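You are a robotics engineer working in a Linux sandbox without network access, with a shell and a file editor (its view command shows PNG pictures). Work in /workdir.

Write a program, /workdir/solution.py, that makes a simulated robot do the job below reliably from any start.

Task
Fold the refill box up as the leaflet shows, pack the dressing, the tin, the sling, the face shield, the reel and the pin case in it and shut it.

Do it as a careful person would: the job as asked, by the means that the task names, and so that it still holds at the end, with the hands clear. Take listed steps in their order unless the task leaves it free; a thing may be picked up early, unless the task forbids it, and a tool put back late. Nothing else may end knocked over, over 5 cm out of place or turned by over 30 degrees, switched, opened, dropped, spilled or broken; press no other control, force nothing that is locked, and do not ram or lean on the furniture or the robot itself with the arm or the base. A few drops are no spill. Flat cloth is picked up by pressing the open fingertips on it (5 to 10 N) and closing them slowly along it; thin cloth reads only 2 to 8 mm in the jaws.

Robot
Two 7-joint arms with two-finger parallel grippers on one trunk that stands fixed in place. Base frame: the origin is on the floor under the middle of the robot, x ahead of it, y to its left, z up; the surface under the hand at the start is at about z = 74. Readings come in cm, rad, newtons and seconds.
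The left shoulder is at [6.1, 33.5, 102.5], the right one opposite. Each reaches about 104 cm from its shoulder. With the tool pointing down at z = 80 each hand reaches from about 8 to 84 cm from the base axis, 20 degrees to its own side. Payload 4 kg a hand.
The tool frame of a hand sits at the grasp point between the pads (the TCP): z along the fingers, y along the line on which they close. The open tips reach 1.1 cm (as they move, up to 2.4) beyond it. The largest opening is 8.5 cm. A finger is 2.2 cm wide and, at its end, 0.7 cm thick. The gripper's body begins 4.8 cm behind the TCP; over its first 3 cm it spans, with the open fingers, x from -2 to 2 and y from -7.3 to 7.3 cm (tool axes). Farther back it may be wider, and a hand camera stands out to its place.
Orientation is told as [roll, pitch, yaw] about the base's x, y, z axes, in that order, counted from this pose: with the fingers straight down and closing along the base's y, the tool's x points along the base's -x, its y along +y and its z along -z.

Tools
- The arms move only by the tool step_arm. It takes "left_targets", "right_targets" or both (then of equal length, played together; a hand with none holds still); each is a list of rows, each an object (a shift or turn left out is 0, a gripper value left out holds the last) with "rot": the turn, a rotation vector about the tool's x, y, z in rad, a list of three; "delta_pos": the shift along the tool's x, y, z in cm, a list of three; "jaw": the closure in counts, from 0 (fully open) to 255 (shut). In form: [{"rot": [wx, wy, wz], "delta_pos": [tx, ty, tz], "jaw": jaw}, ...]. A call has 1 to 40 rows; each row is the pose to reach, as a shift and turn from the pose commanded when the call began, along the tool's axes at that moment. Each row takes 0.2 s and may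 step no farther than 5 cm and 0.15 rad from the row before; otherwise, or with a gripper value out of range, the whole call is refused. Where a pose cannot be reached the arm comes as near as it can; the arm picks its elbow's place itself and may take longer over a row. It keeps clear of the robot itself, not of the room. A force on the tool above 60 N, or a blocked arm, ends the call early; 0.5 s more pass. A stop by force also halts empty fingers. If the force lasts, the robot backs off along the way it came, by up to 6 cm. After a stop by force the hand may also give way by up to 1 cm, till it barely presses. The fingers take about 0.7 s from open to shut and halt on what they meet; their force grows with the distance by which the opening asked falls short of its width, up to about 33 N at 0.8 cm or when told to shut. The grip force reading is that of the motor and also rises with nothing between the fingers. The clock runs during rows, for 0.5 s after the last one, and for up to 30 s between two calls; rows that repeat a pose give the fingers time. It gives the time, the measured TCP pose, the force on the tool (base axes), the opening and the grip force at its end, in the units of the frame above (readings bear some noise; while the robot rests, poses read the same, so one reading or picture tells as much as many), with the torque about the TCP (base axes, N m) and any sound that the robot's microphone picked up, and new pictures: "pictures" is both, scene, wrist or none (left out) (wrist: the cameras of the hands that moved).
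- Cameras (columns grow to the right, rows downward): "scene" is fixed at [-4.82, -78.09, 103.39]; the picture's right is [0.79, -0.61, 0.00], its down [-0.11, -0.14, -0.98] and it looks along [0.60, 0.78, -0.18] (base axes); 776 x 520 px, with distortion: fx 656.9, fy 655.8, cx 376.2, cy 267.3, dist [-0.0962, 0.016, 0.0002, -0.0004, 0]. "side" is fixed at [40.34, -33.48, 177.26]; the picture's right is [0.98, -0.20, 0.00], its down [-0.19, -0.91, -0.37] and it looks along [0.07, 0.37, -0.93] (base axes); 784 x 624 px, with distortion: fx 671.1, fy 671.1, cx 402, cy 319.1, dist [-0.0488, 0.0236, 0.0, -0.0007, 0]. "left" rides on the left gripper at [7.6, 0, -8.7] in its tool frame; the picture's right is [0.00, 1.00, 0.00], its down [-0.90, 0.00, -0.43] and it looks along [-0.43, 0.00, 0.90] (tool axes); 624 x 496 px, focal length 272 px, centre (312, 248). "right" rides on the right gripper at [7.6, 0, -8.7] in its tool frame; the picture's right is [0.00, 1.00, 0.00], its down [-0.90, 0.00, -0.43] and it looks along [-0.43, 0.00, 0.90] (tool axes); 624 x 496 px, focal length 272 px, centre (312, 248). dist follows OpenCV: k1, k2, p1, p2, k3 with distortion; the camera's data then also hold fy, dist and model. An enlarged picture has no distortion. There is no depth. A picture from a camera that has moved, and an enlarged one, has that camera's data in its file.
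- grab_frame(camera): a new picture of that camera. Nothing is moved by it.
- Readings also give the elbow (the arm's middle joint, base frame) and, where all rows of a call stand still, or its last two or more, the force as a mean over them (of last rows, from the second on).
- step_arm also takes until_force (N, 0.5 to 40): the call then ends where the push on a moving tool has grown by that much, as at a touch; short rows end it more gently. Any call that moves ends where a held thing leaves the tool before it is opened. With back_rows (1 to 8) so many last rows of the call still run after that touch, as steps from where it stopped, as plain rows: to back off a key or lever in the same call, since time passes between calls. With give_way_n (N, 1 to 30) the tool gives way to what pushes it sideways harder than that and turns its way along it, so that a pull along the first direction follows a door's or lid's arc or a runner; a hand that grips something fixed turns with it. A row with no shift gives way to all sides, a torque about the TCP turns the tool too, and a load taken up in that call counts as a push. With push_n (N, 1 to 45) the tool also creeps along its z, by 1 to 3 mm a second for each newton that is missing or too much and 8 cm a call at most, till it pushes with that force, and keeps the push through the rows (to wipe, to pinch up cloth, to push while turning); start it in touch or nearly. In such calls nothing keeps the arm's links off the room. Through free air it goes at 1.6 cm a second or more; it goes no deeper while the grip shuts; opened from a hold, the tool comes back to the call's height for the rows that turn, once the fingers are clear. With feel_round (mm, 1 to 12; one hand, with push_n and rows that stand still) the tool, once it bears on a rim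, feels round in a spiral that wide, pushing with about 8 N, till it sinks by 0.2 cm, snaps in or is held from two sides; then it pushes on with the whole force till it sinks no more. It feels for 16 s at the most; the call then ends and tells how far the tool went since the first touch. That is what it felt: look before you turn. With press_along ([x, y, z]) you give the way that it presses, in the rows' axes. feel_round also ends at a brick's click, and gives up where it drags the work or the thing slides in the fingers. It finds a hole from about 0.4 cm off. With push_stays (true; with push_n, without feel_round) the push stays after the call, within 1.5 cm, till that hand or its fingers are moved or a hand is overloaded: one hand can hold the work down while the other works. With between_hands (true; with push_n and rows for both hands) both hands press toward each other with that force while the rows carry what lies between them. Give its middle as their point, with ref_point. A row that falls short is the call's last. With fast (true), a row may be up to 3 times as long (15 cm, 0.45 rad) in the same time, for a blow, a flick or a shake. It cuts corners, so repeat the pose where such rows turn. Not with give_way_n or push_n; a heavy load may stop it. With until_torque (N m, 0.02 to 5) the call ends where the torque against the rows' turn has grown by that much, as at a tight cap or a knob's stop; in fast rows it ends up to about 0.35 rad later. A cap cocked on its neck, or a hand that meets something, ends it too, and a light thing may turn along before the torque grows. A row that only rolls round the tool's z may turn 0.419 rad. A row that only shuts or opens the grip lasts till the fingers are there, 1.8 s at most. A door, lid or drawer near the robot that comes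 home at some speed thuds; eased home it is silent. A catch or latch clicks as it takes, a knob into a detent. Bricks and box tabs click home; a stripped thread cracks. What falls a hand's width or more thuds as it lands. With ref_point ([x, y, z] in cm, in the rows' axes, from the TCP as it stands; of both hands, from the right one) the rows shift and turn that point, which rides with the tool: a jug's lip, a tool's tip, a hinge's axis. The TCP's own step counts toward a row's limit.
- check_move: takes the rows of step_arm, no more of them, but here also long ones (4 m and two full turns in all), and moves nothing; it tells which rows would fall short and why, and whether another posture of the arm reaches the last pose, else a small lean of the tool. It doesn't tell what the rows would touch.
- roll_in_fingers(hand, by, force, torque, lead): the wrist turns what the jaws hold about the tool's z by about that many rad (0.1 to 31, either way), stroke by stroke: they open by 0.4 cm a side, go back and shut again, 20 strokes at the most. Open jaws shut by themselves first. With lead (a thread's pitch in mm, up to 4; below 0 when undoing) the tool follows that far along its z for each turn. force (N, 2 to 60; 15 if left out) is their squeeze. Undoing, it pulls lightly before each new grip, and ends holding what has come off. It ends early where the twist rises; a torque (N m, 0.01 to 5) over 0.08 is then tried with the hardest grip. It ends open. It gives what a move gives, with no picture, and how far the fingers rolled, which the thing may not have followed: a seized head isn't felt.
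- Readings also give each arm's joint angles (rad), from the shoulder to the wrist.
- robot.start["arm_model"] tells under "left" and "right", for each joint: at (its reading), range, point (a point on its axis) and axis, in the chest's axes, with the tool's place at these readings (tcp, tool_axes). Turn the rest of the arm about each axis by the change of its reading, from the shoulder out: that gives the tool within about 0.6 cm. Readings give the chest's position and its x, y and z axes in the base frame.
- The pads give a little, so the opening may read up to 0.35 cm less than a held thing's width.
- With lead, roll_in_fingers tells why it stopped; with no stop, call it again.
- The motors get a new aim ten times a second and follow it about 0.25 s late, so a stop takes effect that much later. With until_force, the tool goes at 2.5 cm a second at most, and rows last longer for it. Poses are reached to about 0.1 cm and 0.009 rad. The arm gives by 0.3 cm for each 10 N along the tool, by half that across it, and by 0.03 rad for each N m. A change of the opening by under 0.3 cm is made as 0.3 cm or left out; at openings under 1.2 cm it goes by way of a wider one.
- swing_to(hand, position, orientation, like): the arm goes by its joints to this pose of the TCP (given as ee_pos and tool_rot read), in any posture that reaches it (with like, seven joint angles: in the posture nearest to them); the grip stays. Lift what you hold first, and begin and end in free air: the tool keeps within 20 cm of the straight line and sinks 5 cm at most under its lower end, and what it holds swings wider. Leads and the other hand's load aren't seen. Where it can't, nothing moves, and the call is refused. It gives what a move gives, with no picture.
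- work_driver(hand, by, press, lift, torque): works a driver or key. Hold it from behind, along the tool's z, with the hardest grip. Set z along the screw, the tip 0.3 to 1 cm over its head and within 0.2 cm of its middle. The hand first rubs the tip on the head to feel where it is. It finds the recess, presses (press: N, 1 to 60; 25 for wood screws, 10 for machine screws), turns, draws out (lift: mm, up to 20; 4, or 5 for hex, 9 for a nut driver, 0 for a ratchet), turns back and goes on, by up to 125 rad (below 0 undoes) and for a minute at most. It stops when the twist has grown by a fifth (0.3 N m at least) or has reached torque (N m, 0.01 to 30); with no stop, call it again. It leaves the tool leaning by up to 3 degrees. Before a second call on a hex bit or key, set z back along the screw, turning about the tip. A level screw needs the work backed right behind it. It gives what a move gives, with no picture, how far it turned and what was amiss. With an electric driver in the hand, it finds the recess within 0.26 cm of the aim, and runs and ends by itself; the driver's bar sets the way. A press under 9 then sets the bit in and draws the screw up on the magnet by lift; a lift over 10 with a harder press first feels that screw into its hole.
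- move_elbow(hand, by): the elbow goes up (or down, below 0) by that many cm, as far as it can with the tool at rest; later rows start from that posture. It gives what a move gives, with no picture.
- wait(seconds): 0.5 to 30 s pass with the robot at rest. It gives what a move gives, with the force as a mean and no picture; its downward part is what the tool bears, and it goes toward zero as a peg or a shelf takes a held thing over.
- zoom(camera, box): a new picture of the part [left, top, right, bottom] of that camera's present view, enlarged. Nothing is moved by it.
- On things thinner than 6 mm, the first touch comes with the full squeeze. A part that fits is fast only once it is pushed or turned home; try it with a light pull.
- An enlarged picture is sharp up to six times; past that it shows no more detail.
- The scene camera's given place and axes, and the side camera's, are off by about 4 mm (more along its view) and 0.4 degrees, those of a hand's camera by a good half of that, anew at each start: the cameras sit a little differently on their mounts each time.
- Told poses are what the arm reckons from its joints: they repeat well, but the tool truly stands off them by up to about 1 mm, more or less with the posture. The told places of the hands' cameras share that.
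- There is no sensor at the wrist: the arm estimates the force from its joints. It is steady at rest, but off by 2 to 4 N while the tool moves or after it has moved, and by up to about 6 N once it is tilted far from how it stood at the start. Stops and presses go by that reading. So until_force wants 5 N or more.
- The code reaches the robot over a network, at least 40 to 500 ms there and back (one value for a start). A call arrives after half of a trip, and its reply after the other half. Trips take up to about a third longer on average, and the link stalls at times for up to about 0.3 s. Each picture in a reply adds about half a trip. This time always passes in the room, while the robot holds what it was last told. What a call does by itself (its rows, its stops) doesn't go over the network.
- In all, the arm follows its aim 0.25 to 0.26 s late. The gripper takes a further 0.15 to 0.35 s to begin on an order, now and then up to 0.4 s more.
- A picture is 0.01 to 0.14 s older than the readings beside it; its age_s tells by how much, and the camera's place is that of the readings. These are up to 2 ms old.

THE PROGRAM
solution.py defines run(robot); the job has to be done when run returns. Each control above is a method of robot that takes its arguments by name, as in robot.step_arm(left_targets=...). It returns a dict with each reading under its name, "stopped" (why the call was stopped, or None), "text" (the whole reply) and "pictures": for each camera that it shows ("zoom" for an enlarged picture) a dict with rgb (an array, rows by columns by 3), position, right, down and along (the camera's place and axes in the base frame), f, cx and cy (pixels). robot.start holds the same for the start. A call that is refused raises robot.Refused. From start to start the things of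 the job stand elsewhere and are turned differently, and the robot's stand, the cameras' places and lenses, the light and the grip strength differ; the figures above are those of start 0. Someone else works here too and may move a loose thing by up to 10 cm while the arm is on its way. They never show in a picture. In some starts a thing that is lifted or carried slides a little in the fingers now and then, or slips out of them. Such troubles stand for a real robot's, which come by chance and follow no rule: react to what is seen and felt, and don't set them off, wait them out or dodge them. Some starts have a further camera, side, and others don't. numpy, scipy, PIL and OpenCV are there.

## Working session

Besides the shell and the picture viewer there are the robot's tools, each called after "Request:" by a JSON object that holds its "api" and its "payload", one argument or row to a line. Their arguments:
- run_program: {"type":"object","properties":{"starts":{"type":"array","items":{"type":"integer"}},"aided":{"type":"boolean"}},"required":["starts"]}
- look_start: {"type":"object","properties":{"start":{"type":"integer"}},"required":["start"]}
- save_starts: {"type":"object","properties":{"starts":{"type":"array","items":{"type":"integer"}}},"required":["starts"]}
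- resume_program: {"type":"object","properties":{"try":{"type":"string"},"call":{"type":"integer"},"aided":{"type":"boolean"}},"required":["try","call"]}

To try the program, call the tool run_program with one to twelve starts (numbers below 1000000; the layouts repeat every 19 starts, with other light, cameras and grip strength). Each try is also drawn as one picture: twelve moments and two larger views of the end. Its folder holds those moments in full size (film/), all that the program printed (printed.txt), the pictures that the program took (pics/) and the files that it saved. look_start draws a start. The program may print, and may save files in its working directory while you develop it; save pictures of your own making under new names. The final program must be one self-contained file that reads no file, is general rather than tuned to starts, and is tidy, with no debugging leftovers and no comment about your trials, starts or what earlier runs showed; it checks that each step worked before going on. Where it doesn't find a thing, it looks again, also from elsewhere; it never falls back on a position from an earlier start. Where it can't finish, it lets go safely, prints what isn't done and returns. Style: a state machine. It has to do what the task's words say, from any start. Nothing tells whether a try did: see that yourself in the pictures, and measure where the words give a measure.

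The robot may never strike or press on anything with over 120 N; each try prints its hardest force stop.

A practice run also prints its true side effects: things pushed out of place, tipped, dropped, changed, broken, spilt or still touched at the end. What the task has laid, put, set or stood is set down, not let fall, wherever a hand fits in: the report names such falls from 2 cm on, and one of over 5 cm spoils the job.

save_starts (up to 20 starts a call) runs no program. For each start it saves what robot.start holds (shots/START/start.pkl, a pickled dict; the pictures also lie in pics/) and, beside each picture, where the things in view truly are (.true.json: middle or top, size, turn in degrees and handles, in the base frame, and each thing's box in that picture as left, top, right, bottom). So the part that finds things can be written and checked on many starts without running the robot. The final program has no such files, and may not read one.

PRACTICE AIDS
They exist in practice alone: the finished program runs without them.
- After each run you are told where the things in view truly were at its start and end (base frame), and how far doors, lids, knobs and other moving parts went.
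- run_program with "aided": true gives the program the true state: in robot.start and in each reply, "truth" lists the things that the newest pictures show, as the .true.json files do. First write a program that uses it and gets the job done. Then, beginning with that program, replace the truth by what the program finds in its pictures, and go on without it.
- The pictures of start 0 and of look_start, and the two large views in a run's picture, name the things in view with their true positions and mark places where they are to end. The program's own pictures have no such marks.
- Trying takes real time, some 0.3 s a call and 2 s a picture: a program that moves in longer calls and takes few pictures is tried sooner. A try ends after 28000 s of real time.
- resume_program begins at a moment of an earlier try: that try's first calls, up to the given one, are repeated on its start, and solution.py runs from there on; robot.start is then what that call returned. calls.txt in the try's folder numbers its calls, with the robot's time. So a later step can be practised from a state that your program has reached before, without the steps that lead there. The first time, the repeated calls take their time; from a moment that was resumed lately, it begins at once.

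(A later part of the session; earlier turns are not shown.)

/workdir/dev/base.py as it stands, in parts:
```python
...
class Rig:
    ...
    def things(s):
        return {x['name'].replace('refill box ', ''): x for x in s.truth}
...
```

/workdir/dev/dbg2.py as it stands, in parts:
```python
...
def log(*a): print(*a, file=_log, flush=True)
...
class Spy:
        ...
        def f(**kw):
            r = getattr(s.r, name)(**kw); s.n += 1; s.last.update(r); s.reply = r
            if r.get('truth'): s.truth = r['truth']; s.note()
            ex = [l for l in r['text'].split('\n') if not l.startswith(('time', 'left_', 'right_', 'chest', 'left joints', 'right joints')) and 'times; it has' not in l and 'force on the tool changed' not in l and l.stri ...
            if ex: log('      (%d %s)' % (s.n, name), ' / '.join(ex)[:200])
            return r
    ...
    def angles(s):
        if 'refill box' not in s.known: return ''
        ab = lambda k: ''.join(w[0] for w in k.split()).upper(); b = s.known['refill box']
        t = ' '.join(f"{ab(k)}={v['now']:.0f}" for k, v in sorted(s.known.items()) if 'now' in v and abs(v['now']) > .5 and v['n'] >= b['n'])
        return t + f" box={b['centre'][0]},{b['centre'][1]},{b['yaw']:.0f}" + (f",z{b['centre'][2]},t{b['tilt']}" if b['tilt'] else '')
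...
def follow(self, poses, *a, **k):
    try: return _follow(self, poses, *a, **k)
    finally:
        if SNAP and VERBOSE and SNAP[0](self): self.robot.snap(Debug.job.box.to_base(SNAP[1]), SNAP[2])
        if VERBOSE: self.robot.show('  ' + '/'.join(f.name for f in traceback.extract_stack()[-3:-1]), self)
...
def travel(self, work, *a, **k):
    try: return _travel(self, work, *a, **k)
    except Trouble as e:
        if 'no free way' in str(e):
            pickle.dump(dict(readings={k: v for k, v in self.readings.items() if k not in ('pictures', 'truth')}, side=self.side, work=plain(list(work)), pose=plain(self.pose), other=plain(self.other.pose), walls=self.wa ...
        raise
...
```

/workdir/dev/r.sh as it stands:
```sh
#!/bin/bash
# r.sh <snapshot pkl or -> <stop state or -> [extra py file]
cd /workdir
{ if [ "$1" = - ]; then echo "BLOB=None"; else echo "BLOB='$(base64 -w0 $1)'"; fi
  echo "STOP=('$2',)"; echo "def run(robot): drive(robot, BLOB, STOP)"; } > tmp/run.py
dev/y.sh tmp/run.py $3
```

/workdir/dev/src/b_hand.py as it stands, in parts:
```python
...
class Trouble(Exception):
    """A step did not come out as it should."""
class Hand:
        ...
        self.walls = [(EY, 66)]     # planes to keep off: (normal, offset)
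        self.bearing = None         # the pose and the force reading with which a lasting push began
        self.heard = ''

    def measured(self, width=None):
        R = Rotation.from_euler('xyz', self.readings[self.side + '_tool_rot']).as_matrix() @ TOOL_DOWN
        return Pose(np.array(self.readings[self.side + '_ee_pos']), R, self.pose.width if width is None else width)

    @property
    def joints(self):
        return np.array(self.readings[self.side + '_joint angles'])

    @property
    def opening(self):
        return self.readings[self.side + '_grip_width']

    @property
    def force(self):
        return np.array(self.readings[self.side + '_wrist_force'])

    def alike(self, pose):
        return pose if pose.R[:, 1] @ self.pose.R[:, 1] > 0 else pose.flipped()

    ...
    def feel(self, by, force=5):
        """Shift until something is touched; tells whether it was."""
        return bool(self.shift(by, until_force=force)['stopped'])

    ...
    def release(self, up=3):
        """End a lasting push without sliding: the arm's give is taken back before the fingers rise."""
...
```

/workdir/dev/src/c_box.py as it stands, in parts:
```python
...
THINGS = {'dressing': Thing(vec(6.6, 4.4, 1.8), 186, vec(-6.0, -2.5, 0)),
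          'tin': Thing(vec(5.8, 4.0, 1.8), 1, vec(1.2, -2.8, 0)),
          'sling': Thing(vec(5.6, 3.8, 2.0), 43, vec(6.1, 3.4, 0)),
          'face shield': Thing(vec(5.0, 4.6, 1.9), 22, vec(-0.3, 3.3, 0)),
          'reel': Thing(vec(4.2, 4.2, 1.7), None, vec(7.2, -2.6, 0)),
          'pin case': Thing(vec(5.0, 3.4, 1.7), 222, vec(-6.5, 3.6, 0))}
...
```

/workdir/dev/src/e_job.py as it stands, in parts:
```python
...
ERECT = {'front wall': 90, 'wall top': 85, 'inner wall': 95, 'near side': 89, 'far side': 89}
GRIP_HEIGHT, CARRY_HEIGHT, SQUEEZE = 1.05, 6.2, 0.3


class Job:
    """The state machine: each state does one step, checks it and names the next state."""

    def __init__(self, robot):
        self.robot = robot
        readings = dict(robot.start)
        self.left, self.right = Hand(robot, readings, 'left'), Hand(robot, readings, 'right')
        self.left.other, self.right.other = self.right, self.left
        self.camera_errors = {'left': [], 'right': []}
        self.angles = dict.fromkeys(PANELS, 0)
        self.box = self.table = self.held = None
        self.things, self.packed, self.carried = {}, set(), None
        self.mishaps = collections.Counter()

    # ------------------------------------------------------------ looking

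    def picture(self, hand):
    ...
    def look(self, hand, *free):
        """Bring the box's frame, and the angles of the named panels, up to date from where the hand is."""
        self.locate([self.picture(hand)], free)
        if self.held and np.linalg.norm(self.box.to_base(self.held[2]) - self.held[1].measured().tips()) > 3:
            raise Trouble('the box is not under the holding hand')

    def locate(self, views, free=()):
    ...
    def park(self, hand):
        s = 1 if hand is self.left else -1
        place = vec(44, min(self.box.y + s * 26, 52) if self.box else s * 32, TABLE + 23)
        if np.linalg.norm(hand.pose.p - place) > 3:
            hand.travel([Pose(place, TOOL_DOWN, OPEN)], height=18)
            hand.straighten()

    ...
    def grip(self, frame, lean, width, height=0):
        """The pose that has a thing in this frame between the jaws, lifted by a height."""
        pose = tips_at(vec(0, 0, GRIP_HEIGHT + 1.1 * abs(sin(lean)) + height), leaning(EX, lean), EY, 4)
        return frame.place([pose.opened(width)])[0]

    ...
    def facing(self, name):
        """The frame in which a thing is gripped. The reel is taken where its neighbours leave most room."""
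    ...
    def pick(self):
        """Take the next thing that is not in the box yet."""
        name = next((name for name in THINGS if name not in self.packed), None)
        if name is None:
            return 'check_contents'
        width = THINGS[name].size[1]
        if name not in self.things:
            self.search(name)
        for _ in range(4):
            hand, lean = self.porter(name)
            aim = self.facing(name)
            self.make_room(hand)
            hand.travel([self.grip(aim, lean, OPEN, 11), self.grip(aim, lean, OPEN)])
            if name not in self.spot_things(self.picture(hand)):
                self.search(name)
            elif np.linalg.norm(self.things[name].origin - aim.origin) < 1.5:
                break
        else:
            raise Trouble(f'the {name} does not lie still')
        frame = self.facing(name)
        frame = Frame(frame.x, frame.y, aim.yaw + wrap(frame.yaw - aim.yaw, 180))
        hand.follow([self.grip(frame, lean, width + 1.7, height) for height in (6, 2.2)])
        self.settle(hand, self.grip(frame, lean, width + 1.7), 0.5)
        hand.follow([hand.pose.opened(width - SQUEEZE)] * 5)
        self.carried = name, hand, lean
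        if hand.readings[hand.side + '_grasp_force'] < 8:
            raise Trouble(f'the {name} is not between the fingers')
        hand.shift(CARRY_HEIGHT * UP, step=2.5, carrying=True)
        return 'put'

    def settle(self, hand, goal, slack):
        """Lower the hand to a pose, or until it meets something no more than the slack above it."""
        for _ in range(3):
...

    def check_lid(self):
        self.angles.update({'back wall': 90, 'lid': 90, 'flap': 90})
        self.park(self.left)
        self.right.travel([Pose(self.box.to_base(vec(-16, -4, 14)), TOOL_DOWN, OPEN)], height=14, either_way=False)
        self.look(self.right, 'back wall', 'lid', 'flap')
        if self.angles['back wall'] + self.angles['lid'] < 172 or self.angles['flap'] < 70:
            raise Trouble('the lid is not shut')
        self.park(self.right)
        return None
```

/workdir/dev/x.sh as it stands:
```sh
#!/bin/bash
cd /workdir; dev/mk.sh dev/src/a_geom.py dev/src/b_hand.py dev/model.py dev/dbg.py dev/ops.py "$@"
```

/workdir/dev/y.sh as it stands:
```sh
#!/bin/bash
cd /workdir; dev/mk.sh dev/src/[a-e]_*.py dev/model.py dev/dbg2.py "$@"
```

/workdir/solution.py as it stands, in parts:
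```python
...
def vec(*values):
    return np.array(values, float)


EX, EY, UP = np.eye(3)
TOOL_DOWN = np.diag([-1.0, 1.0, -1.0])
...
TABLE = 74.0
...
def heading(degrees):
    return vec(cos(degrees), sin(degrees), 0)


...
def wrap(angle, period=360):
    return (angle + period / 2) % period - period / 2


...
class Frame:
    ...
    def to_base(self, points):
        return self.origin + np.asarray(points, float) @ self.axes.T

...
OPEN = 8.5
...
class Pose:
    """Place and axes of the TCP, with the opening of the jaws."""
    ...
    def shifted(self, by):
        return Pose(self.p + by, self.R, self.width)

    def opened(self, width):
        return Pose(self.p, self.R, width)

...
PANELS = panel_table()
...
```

```bash
cd /workdir && python3 - <<'E'
p='dev/src/e_job.py'; s=open(p).read()
s=s.replace('''GRIP_HEIGHT, CARRY_HEIGHT, SQUEEZE = 1.05, 6.2, 0.3
''','''GRIP_HEIGHT, CARRY_HEIGHT, SQUEEZE = 1.05, 6.2, 0.3
WALLS = ('near side', 'far side', 'front wall', 'wall top', 'inner wall')
COVER = ('back wall', 'lid', 'flap')
RETRIES = {          # after a mishap in a state: the panels that may stand otherwise, and the state to go on from
    'crease_ears': (tuple(name for name in PANELS if name.endswith('ear')), 'crease_ears'),
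    'crease_inner_wall': (WALLS[2:], 'crease_inner_wall'),
    'raise_front_wall': (WALLS[2:], 'raise_front_wall'),
    'raise_near_side': (WALLS[:1], 'raise_near_side'),
    **dict.fromkeys(('stand_walls', 'roll_inner_wall', 'press_tabs'), (WALLS, 'stand_walls')),
    'crease_wings': (('near wing', 'far wing'), 'crease_wings'),
    'crease_flap': (COVER, 'crease_flap'),
    'raise_back_wall': (COVER, 'raise_back_wall'),
    **dict.fromkeys(('pick', 'put', 'check_contents'), (COVER[:2], 'pick')),
    **dict.fromkeys(('tip_lid', 'tuck_flap', 'check_lid'), (COVER, 'tip_lid'))}
MOST_MISHAPS = 5
''')
s=s.replace('''        self.mishaps = collections.Counter()

''','''        self.mishaps, self.failed = collections.Counter(), None

    def step(self, state):
        """Run one state and tell the next."""
        try:
            return getattr(self, state)()
        except (Trouble, self.robot.Refused) as trouble:
            print(f'{state}: {trouble}')
            self.mishaps[state] += 1
            self.failed = self.failed if state == 'recover' else state
            return 'recover' if self.mishaps[state] <= MOST_MISHAPS else 'give_up'

''')
old=s[s.index("    def check_lid(self):"):]
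new='''    def check_lid(self):
        self.angles.update({'back wall': 90, 'lid': 90, 'flap': 90})
        self.park(self.left)
        self.right.travel([Pose(self.box.to_base(vec(3, -5, 19)), TOOL_DOWN, OPEN)], height=17, either_way=False)
        self.look(self.right, 'back wall', 'lid')
        if self.angles['back wall'] + self.angles['lid'] < 172:
            raise Trouble('the lid is not shut')
        self.park(self.right)
        return None

    # ------------------------------------------------------------ after a mishap

    def set_back(self):
        """If the carried thing is still between the fingers, set it down where it was taken, or else where the hand is."""
        (name, hand, lean), width = self.carried, self.carried[1].pose.width
        if hand.grips:
            with contextlib.suppress(Trouble, self.robot.Refused):
                if np.linalg.norm((hand.pose.p - self.things[name].origin)[:2]) > 2:
                    hand.travel([self.grip(self.facing(name), lean, width, CARRY_HEIGHT)], height=9, carrying=True)
            hand.feel(UP * (TABLE + 1 - hand.pose.p[2]), 6)
        self.carried = None
        del self.things[name]

    def clear_hands(self):
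        """Let go of everything and raise the hands; the one that holds the box down goes last."""
        for hand in (self.left, self.right):
            hand.pose = hand.pose if hand.bearing else hand.measured()
        with contextlib.suppress(Trouble, self.robot.Refused):
            if self.carried:
                self.set_back()
        for hand in sorted((self.left, self.right), key=lambda hand: bool(hand.bearing)):
            with contextlib.suppress(Trouble, self.robot.Refused):
                hand.release()
                if hand.pose.p[2] < TABLE + 15:
                    loose = hand.pose.opened(min(hand.opening + 1.2, OPEN))
                    hand.follow([loose] * 3 + [loose.shifted(-3 * loose.R[:, 2]), loose.shifted(UP * (TABLE + 17 - loose.p[2]))], step=2)
        self.held = self.carried = None

    def recover(self):
        """Clear the hands, see from several places how the box stands now, and go on from the state that fits."""
        self.clear_hands()
        panels, state = RETRIES.get(self.failed, ((), self.failed))
        if state != 'survey':
            self.park(self.right)
            views = []
            for way in np.array([0, 120, 240]) + 40 * self.mishaps['recover']:
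                with contextlib.suppress(Trouble):
                    self.left.travel([Pose(self.box.to_base(vec(3, 4, 24)) + 10 * heading(way), TOOL_DOWN, OPEN)], height=22)
                views.append(self.picture(self.left))
            self.locate(views, panels)
        return state

    def give_up(self):
        self.clear_hands()
        undone = ['folding the box up'] * (self.angles['back wall'] < 20)
        undone += [f'packing the {name}' for name in THINGS if name not in self.packed]
        print('Not done:', ', '.join(undone + ['shutting the box']))
        return None


def run(robot):
    job, state = Job(robot), 'survey'
    while state:
        state = job.step(state)
'''
s=s.replace(old,new)
s=s.replace('''        hand.follow([hand.pose.opened(width - SQUEEZE)] * 5)
        self.carried = name, hand, lean
        if hand.readings[hand.side + '_grasp_force'] < 8:
            raise Trouble(f'the {name} is not between the fingers')
''','''        self.carried = name, hand, lean
        for opening in (width + 0.15, width - SQUEEZE):         # a thing that is nearly square may lie the other way round
            hand.follow([hand.pose.opened(opening)] * 4)
            if hand.grips:
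                break
        else:
            raise Trouble(f'the {name} is not between the fingers')
''')
open(p,'w').write(s)
p='dev/src/b_hand.py'; s=open(p).read()
s=s.replace('''    def alike(self, pose):''','''    @property
    def grips(self):
        return self.readings[self.side + '_grasp_force'] > 8

    def alike(self, pose):''')
open(p,'w').write(s)
E
cat dev/mk.sh; cat dev/model.py | cut -c1-200 | head -5
cat >> dev/dbg2.py <<'E'
_print = print
def print(*a): _print(*a); log('TROUBLE', *a)
_spot = Job.spot_things
def spot(self, view):
    seen = _spot(self, view); K = self.robot.known
    log(f'[{self.robot.n}] THINGS', *(f"{n[:4]}={vec(f.x - K[n]['centre'][0], f.y - K[n]['centre'][1], wrap(f.yaw - K[n]['yaw'], 180) * (n != 'reel')).round(1)}" if n in K else f'{n[:4]}@{vec(f.x, f.y, f.yaw).round(1)}' for n, f in seen.items()))
    return seen
Job.spot_things = spot
E
dev/r.sh - -; tail -3 solution.py; grep -n "^def run" solution.py
```

```text
#!/bin/bash
cd /workdir; cat "$@" > solution.py; python3 -c "import ast;ast.parse(open('/workdir/solution.py').read())"
MODEL = {'arm_model': {'left': {'at': [0.13055, 0.60511, -0.53477, 1.30114, 0.30421, 1.31633, 2.47802], 'range': [[-3.05433, 3.05433], [-2.19911, 2.19911], [-3.05433, 3.05433], [0.03491, 2.53073], [-3
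BLOB=None
STOP=('-',)
def run(robot): drive(robot, BLOB, STOP)
1473:def run(robot):
1592:def run(robot): drive(robot, BLOB, STOP)
```

Request:
{"api": "run_program", "payload": {
  "starts": [10,0],
  "aided": true
}}

```text
start 10: the program crashed; ended at 0 s after 0 calls; force stops 0; side effects: none; picture: runs/065_start10/film.png
truly, at the start (base frame, cm): refill box middle [51.7, 18.5, 74.1], turned -1.0 degrees; dressing middle [55.0, -10.3, 75.3], turned 68.0 degrees; refill box inside top [51.7, 18.7, 74.3], turned -1.0 degrees; tin middle [51.2, -18.8, 75.3], turned 61.0 degrees; sling middle [62.9, -13.7, 75.4], turned 71.0 degrees; face shield middle [70.8, -17.2, 75.3], turned 63.0 degrees; reel middle [59.1, -22.3, 75.2], turned 64.0 degrees; pin case middle [66.9, -25.8, 75.2], turned 67.0 degrees; refill box left front ear middle [38.5, 8.4, 74.1], turned to -0.0 degrees (shut 90.0, open 0.0); refill tray middle [61.0, -18.0, 74.6], turned 66.0 degrees; refill box front wall middle [51.6, 8.4, 74.1], turned to -0.0 degrees (shut 90.0, open 0.0); refill box left side middle [38.6, 18.7, 74.1], turned to 0.0 degrees (shut 90.0, open 0.0); refill box wall top middle [51.6, 5.6, 74.1], turned to -0.0 degrees (shut 90.0, open 0.0); refill box inner wall middle [51.5, 2.9, 74.1], turned to -0.0 degrees (shut 90.0, open 0.0); refill box left back ear middle [38.8, 28.7, 74.1], turned to 0.0 degrees (shut 90.0, open 0.0); refill box back wall middle [51.9, 28.6, 74.1], turned to -0.0 degrees (shut 90.0, open 0.0)
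truly, at the end (base frame, cm): refill box middle [51.7, 18.5, 74.1], turned -1.0 degrees; dressing middle [55.0, -10.3, 75.3], turned 68.0 degrees; refill box inside top [51.7, 18.7, 74.3], turned -1.0 degrees; tin middle [51.2, -18.8, 75.3], turned 61.0 degrees; sling middle [62.9, -13.7, 75.4], turned 71.0 degrees; face shield middle [70.8, -17.2, 75.3], turned 63.0 degrees; reel middle [59.1, -22.3, 75.2], turned 64.0 degrees; pin case middle [66.9, -25.8, 75.2], turned 67.0 degrees; refill box left front ear middle [38.5, 8.4, 74.1], turned to -0.0 degrees (shut 90.0, open 0.0); refill tray middle [61.0, -18.0, 74.6], turned 66.0 degrees; refill box front wall middle [51.6, 8.4, 74.1], turned to -0.0 degrees (shut 90.0, open 0.0); refill box left side middle [38.6, 18.7, 74.1], turned to 0.0 degrees (shut 90.0, open 0.0); refill box wall top middle [51.6, 5.6, 74.1], turned to -0.0 degrees (shut 90.0, open 0.0); refill box inner wall middle [51.5, 2.9, 74.1], turned to -0.0 degrees (shut 90.0, open 0.0); refill box left back ear middle [38.8, 28.7, 74.1], turned to 0.0 degrees (shut 90.0, open 0.0); refill box back wall middle [51.9, 28.6, 74.1], turned to -0.0 degrees (shut 90.0, open 0.0)
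truly, parts that move: refill box left front ear turns from 90 (shut) to 0 (open) degrees: -0 at the start, -0 to -0 on the way, -0 at the end; refill box front wall turns from 90 (shut) to 0 (open) degrees: -0 at the start, -0 to -0 on the way, -0 at the end; refill box left side turns from 90 (shut) to 0 (open) degrees: 0 at the start, 0 to 0 on the way, 0 at the end; refill box wall top turns from 90 (shut) to 0 (open) degrees: -0 at the start, -0 to -0 on the way, -0 at the end; refill box inner wall turns from 90 (shut) to 0 (open) degrees: -0 at the start, -0 to -0 on the way, -0 at the end; refill box left back ear turns from 90 (shut) to 0 (open) degrees: 0 at the start, 0 to 0 on the way, 0 at the end; refill box back wall turns from 90 (shut) to 0 (open) degrees: -0 at the start, -0 to -0 on the way, -0 at the end
Traceback (most recent call last):
  File "solution.py", line 1567, in drive
    j.save(state)
    ~~~~~~^^^^^^^
  File "solution.py", line 1554, in save
    self.robot.show('STATE ' + state)
    ~~~~~~~~~~~~~~~^^^^^^^^^^^^^^^^^^
  File "solution.py", line 1508, in show
    log(f"[{s.n}] {tag} t={s.last['time']:.0f}", *(f"|{h.side[0]} e={h.measured().p - h.pose.p} F={h.force} w={h.opening:.2f} g={h.readings[h.side + '_grasp_force']:.0f} z={lowest(h):.2f}" for h in hands), s.angles())
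    ~~~^^^^^^^^^^^^^^^^^^^^^^^^^^^^^^^^^^^^^^^^^^^^^^^^^^^^^^^^^^^^^^^^^^^^^^^^^^^^^^^^^^^^^^^^^^^^^^^^^^^^^^^^^^^^^^^^^^^^^^^^^^^^^^^^^^^^^^^^^^^^^^^^^^^^^^^^^^^^^^^^^^^^^^^^^^^^^^^^^^^^^^^^^^^^^^^^^^^^^^^^^^^^^^^^^^
  File "solution.py", line 1484, in log
    def log(*a): print(*a, file=_log, flush=True)
                 ~~~~~^^^^^^^^^^^^^^^^^^^^^^^^^^^
TypeError: print() got an unexpected keyword argument 'file'

During handling of the above exception, another exception occurred:

Traceback (most recent call last):
  File "solution.py", line 1592, in run
    def run(robot): drive(robot, BLOB, STOP)
                    ~~~~~^^^^^^^^^^^^^^^^^^^
  File "solution.py", line 1572, in drive
    log(traceback.format_exc(limit=-3)); j.robot.show('EXC', j.left, j.right)
    ~~~^^^^^^^^^^^^^^^^^^^^^^^^^^^^^^^^
  File "solution.py", line 1484, in log
    def log(*a): print(*a, file=_log, flush=True)
                 ~~~~~^^^^^^^^^^^^^^^^^^^^^^^^^^^
TypeError: print() got an unexpected keyword argument 'file'

start 0: the program crashed; ended at 0 s after 0 calls; force stops 0; side effects: none; picture: runs/065_start0/film.png
truly, at the start (base frame, cm): refill box middle [48.3, 12.1, 74.1], turned -80.0 degrees; dressing middle [43.2, -13.2, 75.3], turned 68.0 degrees; refill box inside top [48.4, 12.1, 74.3], turned -80.0 degrees; tin middle [39.4, -21.8, 75.3], turned 61.0 degrees; sling middle [51.1, -16.7, 75.4], turned 71.0 degrees; face shield middle [58.9, -20.1, 75.3], turned 63.0 degrees; reel middle [47.3, -25.3, 75.2], turned 64.0 degrees; pin case middle [55.1, -28.7, 75.2], turned 67.0 degrees; refill box back wall middle [58.2, 13.8, 74.1], turned to -0.0 degrees (shut 90.0, open 0.0); refill box right side middle [50.6, -0.9, 74.1], turned to 0.0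 degrees (shut 90.0, open 0.0); refill box right back ear middle [60.5, 0.9, 74.1], turned to 0.0 degrees (shut 90.0, open 0.0); refill box front wall middle [38.3, 10.3, 74.1], turned to -0.0 degrees (shut 90.0, open 0.0); refill box lid middle [67.7, 15.5, 74.1], turned to 0.0 degrees (shut 90.0, open 0.0); refill box left side middle [46.0, 25.0, 74.1], turned to 0.0 degrees (shut 90.0, open 0.0); refill box left back ear middle [55.9, 26.7, 74.1], turned to 0.0 degrees (shut 90.0, open 0.0); refill box wall top middle [35.5, 9.8, 74.1], turned to -0.0 degrees (shut 90.0, open 0.0)
truly, at the end (base frame, cm): refill box middle [48.3, 12.1, 74.1], turned -80.0 degrees; dressing middle [43.2, -13.2, 75.3], turned 68.0 degrees; refill box inside top [48.4, 12.1, 74.3], turned -80.0 degrees; tin middle [39.4, -21.8, 75.3], turned 61.0 degrees; sling middle [51.1, -16.7, 75.4], turned 71.0 degrees; face shield middle [58.9, -20.1, 75.3], turned 63.0 degrees; reel middle [47.3, -25.3, 75.2], turned 64.0 degrees; pin case middle [55.1, -28.7, 75.2], turned 67.0 degrees; refill box back wall middle [58.2, 13.8, 74.1], turned to -0.0 degrees (shut 90.0, open 0.0); refill box right side middle [50.6, -0.9, 74.1], turned to 0.0 degrees (shut 90.0, open 0.0); refill box right back ear middle [60.5, 0.9, 74.1], turned to 0.0 degrees (shut 90.0, open 0.0); refill box front wall middle [38.3, 10.3, 74.1], turned to -0.0 degrees (shut 90.0, open 0.0); refill box lid middle [67.7, 15.5, 74.1], turned to 0.0 degrees (shut 90.0, open 0.0); refill box left side middle [46.0, 25.0, 74.1], turned to 0.0 degrees (shut 90.0, open 0.0); refill box left back ear middle [55.9, 26.7, 74.1], turned to 0.0 degrees (shut 90.0, open 0.0); refill box wall top middle [35.5, 9.8, 74.1], turned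 to -0.0 degrees (shut 90.0, open 0.0)
truly, parts that move: refill box back wall turns from 90 (shut) to 0 (open) degrees: -0 at the start, -0 to -0 on the way, -0 at the end; refill box right side turns from 90 (shut) to 0 (open) degrees: 0 at the start, 0 to 0 on the way, 0 at the end; refill box right back ear turns from 90 (shut) to 0 (open) degrees: 0 at the start, 0 to 0 on the way, 0 at the end; refill box front wall turns from 90 (shut) to 0 (open) degrees: -0 at the start, -0 to -0 on the way, -0 at the end; refill box lid turns from 90 (shut) to 0 (open) degrees: 0 at the start, 0 to 0 on the way, 0 at the end; refill box left side turns from 90 (shut) to 0 (open) degrees: 0 at the start, 0 to 0 on the way, 0 at the end; refill box left back ear turns from 90 (shut) to 0 (open) degrees: 0 at the start, 0 to 0 on the way, 0 at the end; refill box wall top turns from 90 (shut) to 0 (open) degrees: -0 at the start, -0 to -0 on the way, -0 at the end
Traceback (most recent call last):
  File "solution.py", line 1567, in drive
    j.save(state)
    ~~~~~~^^^^^^^
  File "solution.py", line 1554, in save
    self.robot.show('STATE ' + state)
    ~~~~~~~~~~~~~~~^^^^^^^^^^^^^^^^^^
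  File "solution.py", line 1508, in show
    log(f"[{s.n}] {tag} t={s.last['time']:.0f}", *(f"|{h.side[0]} e={h.measured().p - h.pose.p} F={h.force} w={h.opening:.2f} g={h.readings[h.side + '_grasp_force']:.0f} z={lowest(h):.2f}" for h in hands), s.angles())
    ~~~^^^^^^^^^^^^^^^^^^^^^^^^^^^^^^^^^^^^^^^^^^^^^^^^^^^^^^^^^^^^^^^^^^^^^^^^^^^^^^^^^^^^^^^^^^^^^^^^^^^^^^^^^^^^^^^^^^^^^^^^^^^^^^^^^^^^^^^^^^^^^^^^^^^^^^^^^^^^^^^^^^^^^^^^^^^^^^^^^^^^^^^^^^^^^^^^^^^^^^^^^^^^^^^^^^
  File "solution.py", line 1484, in log
    def log(*a): print(*a, file=_log, flush=True)
                 ~~~~~^^^^^^^^^^^^^^^^^^^^^^^^^^^
TypeError: print() got an unexpected keyword argument 'file'

During handling of the above exception, another exception occurred:

Traceback (most recent call last):
  File "solution.py", line 1592, in run
    def run(robot): drive(robot, BLOB, STOP)
                    ~~~~~^^^^^^^^^^^^^^^^^^^
  File "solution.py", line 1572, in drive
    log(traceback.format_exc(limit=-3)); j.robot.show('EXC', j.left, j.right)
    ~~~^^^^^^^^^^^^^^^^^^^^^^^^^^^^^^^^
  File "solution.py", line 1484, in log
    def log(*a): print(*a, file=_log, flush=True)
                 ~~~~~^^^^^^^^^^^^^^^^^^^^^^^^^^^
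TypeError: print() got an unexpected keyword argument 'file'
```

```bash
cd /workdir && sed -i 's/^def log(\*a): print(\*a, file=_log, flush=True)/_print = print\ndef log(*a): _print(*a, file=_log, flush=True)/' dev/dbg2.py && python3 - <<'E'
p='/workdir/dev/dbg2.py'; s=open(p).read()
s=s.replace("_print = print\ndef print","def print"); open(p,'w').write(s)
E
dev/r.sh - -; cat dev/fake.py | head -40
```

```text
"""Kinematic stand-in for the robot: follows rows exactly, touches stop half way."""
import pickle, json, sys, os, numpy as np
from scipy.spatial.transform import Rotation as Rot
class Fake:
    class Refused(Exception): pass
    def __init__(s, k, M):
        s.start = pickle.load(open(f'/workdir/shots/{k}/start.pkl', 'rb')); s.M = M
        s.start['truth'] = json.load(open(f'/workdir/shots/{k}/pics/000_side.true.json'))['things']
        s.st = dict(s.start); s.kin = {h: M.Kinematics(s.start, h) for h in ('left', 'right')}
    def step_arm(s, **kw):
        s.st['stopped'] = None
        for h in ('left', 'right'):
            rows = kw.get(h + '_targets')
            if not rows: continue
            assert len(rows) <= 40
            p = np.array(s.st[h + '_ee_pos']); R = Rot.from_euler('xyz', s.st[h + '_tool_rot']).as_matrix() @ s.M.TOOL_DOWN; q = np.array(s.st[h + '_joint angles'])
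            for r in rows:
                d = np.array(r['delta_pos'])
                if 'until_force' in kw: d = d * .5; s.st['stopped'] = 'touch'
                P = s.M.Pose(p + R @ d, R @ Rot.from_rotvec(r['rot']).as_matrix(), 0)
                q2 = s.kin[h].solve(P, q)
                if q2 is None: print('  FAKE: short', h, P.p, q); break
                q = q2; s.st['time'] += .2
                s.st[h + '_ee_pos'] = P.p.tolist(); s.st[h + '_tool_rot'] = Rot.from_matrix(P.R @ s.M.TOOL_DOWN).as_euler('xyz').tolist(); s.st[h + '_joint angles'] = q.tolist(); s.st[h + '_grip_width'] = 8.5 * (1 - r['jaw'] / 255)
        s.st['time'] += .8
        return dict(s.st, text='')
    def zoom(s, **kw): return dict(text='')
    def wait(s, seconds): return dict(s.st, text='')
if __name__ == '__main__':
    os.chdir('/workdir/tmp'); sys.path.insert(0, '/workdir'); import solution as M
    M.run(Fake(int(sys.argv[1]), M))
```

Request:
{"api": "run_program", "payload": {
  "starts": [10,0],
  "aided": true
}}

```text
start 10: the program ran to its end; ended at 589 s after 290 calls; force stops 0; side effects: none; picture: runs/066_start10/film.png
truly, at the start (base frame, cm): refill box middle [51.7, 18.5, 74.1], turned -1.0 degrees; dressing middle [55.0, -10.3, 75.3], turned 68.0 degrees; refill box inside top [51.7, 18.7, 74.3], turned -1.0 degrees; tin middle [51.2, -18.8, 75.3], turned 61.0 degrees; sling middle [62.9, -13.7, 75.4], turned 71.0 degrees; face shield middle [70.8, -17.2, 75.3], turned 63.0 degrees; reel middle [59.1, -22.3, 75.2], turned 64.0 degrees; pin case middle [66.9, -25.8, 75.2], turned 67.0 degrees; refill box left front ear middle [38.5, 8.4, 74.1], turned to -0.0 degrees (shut 90.0, open 0.0); refill tray middle [61.0, -18.0, 74.6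], turned 66.0 degrees; refill box front wall middle [51.6, 8.4, 74.1], turned to -0.0 degrees (shut 90.0, open 0.0); refill box left side middle [38.6, 18.7, 74.1], turned to 0.0 degrees (shut 90.0, open 0.0); refill box wall top middle [51.6, 5.6, 74.1], turned to -0.0 degrees (shut 90.0, open 0.0); refill box inner wall middle [51.5, 2.9, 74.1], turned to -0.0 degrees (shut 90.0, open 0.0); refill box left back ear middle [38.8, 28.7, 74.1], turned to 0.0 degrees (shut 90.0, open 0.0); refill box back wall middle [51.9, 28.6, 74.1], turned to -0.0 degrees (shut 90.0, open 0.0)
truly, at the end (base frame, cm): refill box middle [45.5, 16.7, 74.2], turned 3.0 degrees; dressing middle [55.0, -10.3, 75.3], turned 68.0 degrees; refill box inside top [45.5, 16.8, 74.3], turned 3.0 degrees; tin middle [51.2, -18.8, 75.3], turned 61.0 degrees; sling middle [62.9, -13.7, 75.4], turned 71.0 degrees; face shield middle [70.8, -17.2, 75.3], turned 63.0 degrees; reel middle [59.1, -22.3, 75.2], turned 64.0 degrees; pin case middle [66.9, -25.8, 75.2], turned 67.0 degrees; refill box left front ear middle [35.5, 9.9, 77.8], turned to 112.2 degrees (shut 90.0, open 0.0); refill box left side middle [33.2, 16.0, 75.9], turned to 46.6 degrees (shut 90.0, open 0.0); refill box left back ear middle [34.8, 23.5, 77.8], turned to 88.8 degrees (shut 90.0, open 0.0); refill box wall top middle [46.1, 6.6, 78.3], turned to 104.2 degrees (shut 90.0, open 0.0); refill box inner wall middle [46.0, 8.4, 76.5], turned to 72.0 degrees (shut 90.0, open 0.0); refill box front wall middle [46.0, 7.6, 76.2], turned to 55.7 degrees (shut 90.0, open 0.0); refill box back wall middle [45.0, 26.8, 74.2], turned to -0.0 degrees (shut 90.0, open 0.0); refill box right front ear middle [56.0, 11.3, 77.7],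 turned to 117.6 degrees (shut 90.0, open 0.0)
truly, parts that move: refill box left front ear turns from 90 (shut) to 0 (open) degrees: -0 at the start, -0 to 172 on the way, 112.2 at the end; refill box front wall turns from 90 (shut) to 0 (open) degrees: -0 at the start, -0 to 97 on the way, 55.7 at the end; refill box left side turns from 90 (shut) to 0 (open) degrees: 0 at the start, 0 to 92.1 on the way, 46.6 at the end; refill box wall top turns from 90 (shut) to 0 (open) degrees: -0 at the start, -0 to 154.8 on the way, 104.2 at the end; refill box inner wall turns from 90 (shut) to 0 (open) degrees: -0 at the start, -0 to 96.4 on the way, 72 at the end; refill box left back ear turns from 90 (shut) to 0 (open) degrees: 0 at the start, 0 to 172 on the way, 88.8 at the end; refill box back wall turns from 90 (shut) to 0 (open) degrees: -0 at the start, -0.1 to -0 on the way, -0 at the end; refill box right side turns from 90 (shut) to 0 (open) degrees: 0 at the start, 0 to 92.1 on the way, 50.7 at the end
roll_inner_wall: the inner wall has not rolled in
press_tabs: the box is not to be seen as it should be
stand_walls: the box is not to be seen as it should be
stand_walls: the box is not to be seen as it should be
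stand_walls: the box is not to be seen as it should be
stand_walls: the box is not to be seen as it should be
stand_walls: the box is not to be seen as it should be
stand_walls: the box is not to be seen as it should be
Not done: folding the box up, packing the dressing, packing the tin, packing the sling, packing the face shield, packing the reel, packing the pin case, shutting the box

start 0: the program ran to its end; ended at 725 s after 395 calls; force stops 0; side effects: none; picture: runs/066_start0/film.png
truly, at the start (base frame, cm): refill box middle [48.3, 12.1, 74.1], turned -80.0 degrees; dressing middle [43.2, -13.2, 75.3], turned 68.0 degrees; refill box inside top [48.4, 12.1, 74.3], turned -80.0 degrees; tin middle [39.4, -21.8, 75.3], turned 61.0 degrees; sling middle [51.1, -16.7, 75.4], turned 71.0 degrees; face shield middle [58.9, -20.1, 75.3], turned 63.0 degrees; reel middle [47.3, -25.3, 75.2], turned 64.0 degrees; pin case middle [55.1, -28.7, 75.2], turned 67.0 degrees; refill box back wall middle [58.2, 13.8, 74.1], turned to -0.0 degrees (shut 90.0, open 0.0); refill box right side middle [50.6, -0.9, 74.1], turned to 0.0 degrees (shut 90.0, open 0.0); refill box right back ear middle [60.5, 0.9, 74.1], turned to 0.0 degrees (shut 90.0, open 0.0); refill box front wall middle [38.3, 10.3, 74.1], turned to -0.0 degrees (shut 90.0, open 0.0); refill box lid middle [67.7, 15.5, 74.1], turned to 0.0 degrees (shut 90.0, open 0.0); refill box left side middle [46.0, 25.0, 74.1], turned to 0.0 degrees (shut 90.0, open 0.0); refill box left back ear middle [55.9, 26.7, 74.1], turned to 0.0 degrees (shut 90.0, open 0.0); refill box wall top middle [35.5, 9.8, 74.1], turned to -0.0 degrees (shut 90.0, open 0.0)
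truly, at the end (base frame, cm): refill box middle [47.7, 12.4, 74.1], turned 0.0 degrees; dressing middle [41.6, 9.7, 75.2], turned -1.0 degrees; refill box inside top [47.7, 12.6, 74.3], turned 0.0 degrees; tin middle [48.6, 9.5, 75.2], turned 0.0 degrees; sling middle [53.8, 15.6, 75.3], turned -1.0 degrees; face shield middle [47.3, 15.4, 75.2], turned 0.0 degrees; reel middle [54.7, 9.5, 75.1], turned 63.0 degrees; pin case middle [41.2, 15.7, 75.1], turned 0.0 degrees; refill tray middle [49.2, -21.0, 74.6], turned 66.0 degrees; refill box wall top middle [47.7, 5.1, 79.0], turned to 94.2 degrees (shut 90.0, open 0.0); refill box back wall middle [47.8, 20.2, 76.6], turned to 87.6 degrees (shut 90.0, open 0.0); refill box front wall middle [47.7, 4.7, 76.6], turned to 89.4 degrees (shut 90.0, open 0.0); refill box left back ear middle [39.8, 19.8, 76.6], turned to 89.4 degrees (shut 90.0, open 0.0); refill box left front ear middle [40.0, 5.1, 76.6], turned to 89.6 degrees (shut 90.0, open 0.0); refill box inner wall middle [47.7, 5.4, 76.6], turned to 84.9 degrees (shut 90.0, open 0.0); refill box lid flap middle [47.7, 5.9, 76.5], turned to 85.3 degrees (shut 90.0, open 0.0)
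truly, parts that move: refill box back wall turns from 90 (shut) to 0 (open) degrees: -0 at the start, -0.1 to 90.5 on the way, 87.6 at the end; refill box right side turns from 90 (shut) to 0 (open) degrees: 0 at the start, 0 to 92 on the way, 89.7 at the end; refill box right back ear turns from 90 (shut) to 0 (open) degrees: 0 at the start, 0 to 172 on the way, 89.4 at the end; refill box front wall turns from 90 (shut) to 0 (open) degrees: -0 at the start, -0 to 90.5 on the way, 89.4 at the end; refill box lid turns from 90 (shut) to 0 (open) degrees: 0 at the start, -0.1 to 94.4 on the way, 94.4 at the end; refill box left side turns from 90 (shut) to 0 (open) degrees: 0 at the start, 0 to 92 on the way, 89.7 at the end; refill box left back ear turns from 90 (shut) to 0 (open) degrees: 0 at the start, 0 to 172 on the way, 89.4 at the end; refill box wall top turns from 90 (shut) to 0 (open) degrees: -0 at the start, -0 to 144.5 on the way, 94.2 at the end
put: the box is not to be seen as it should be
```

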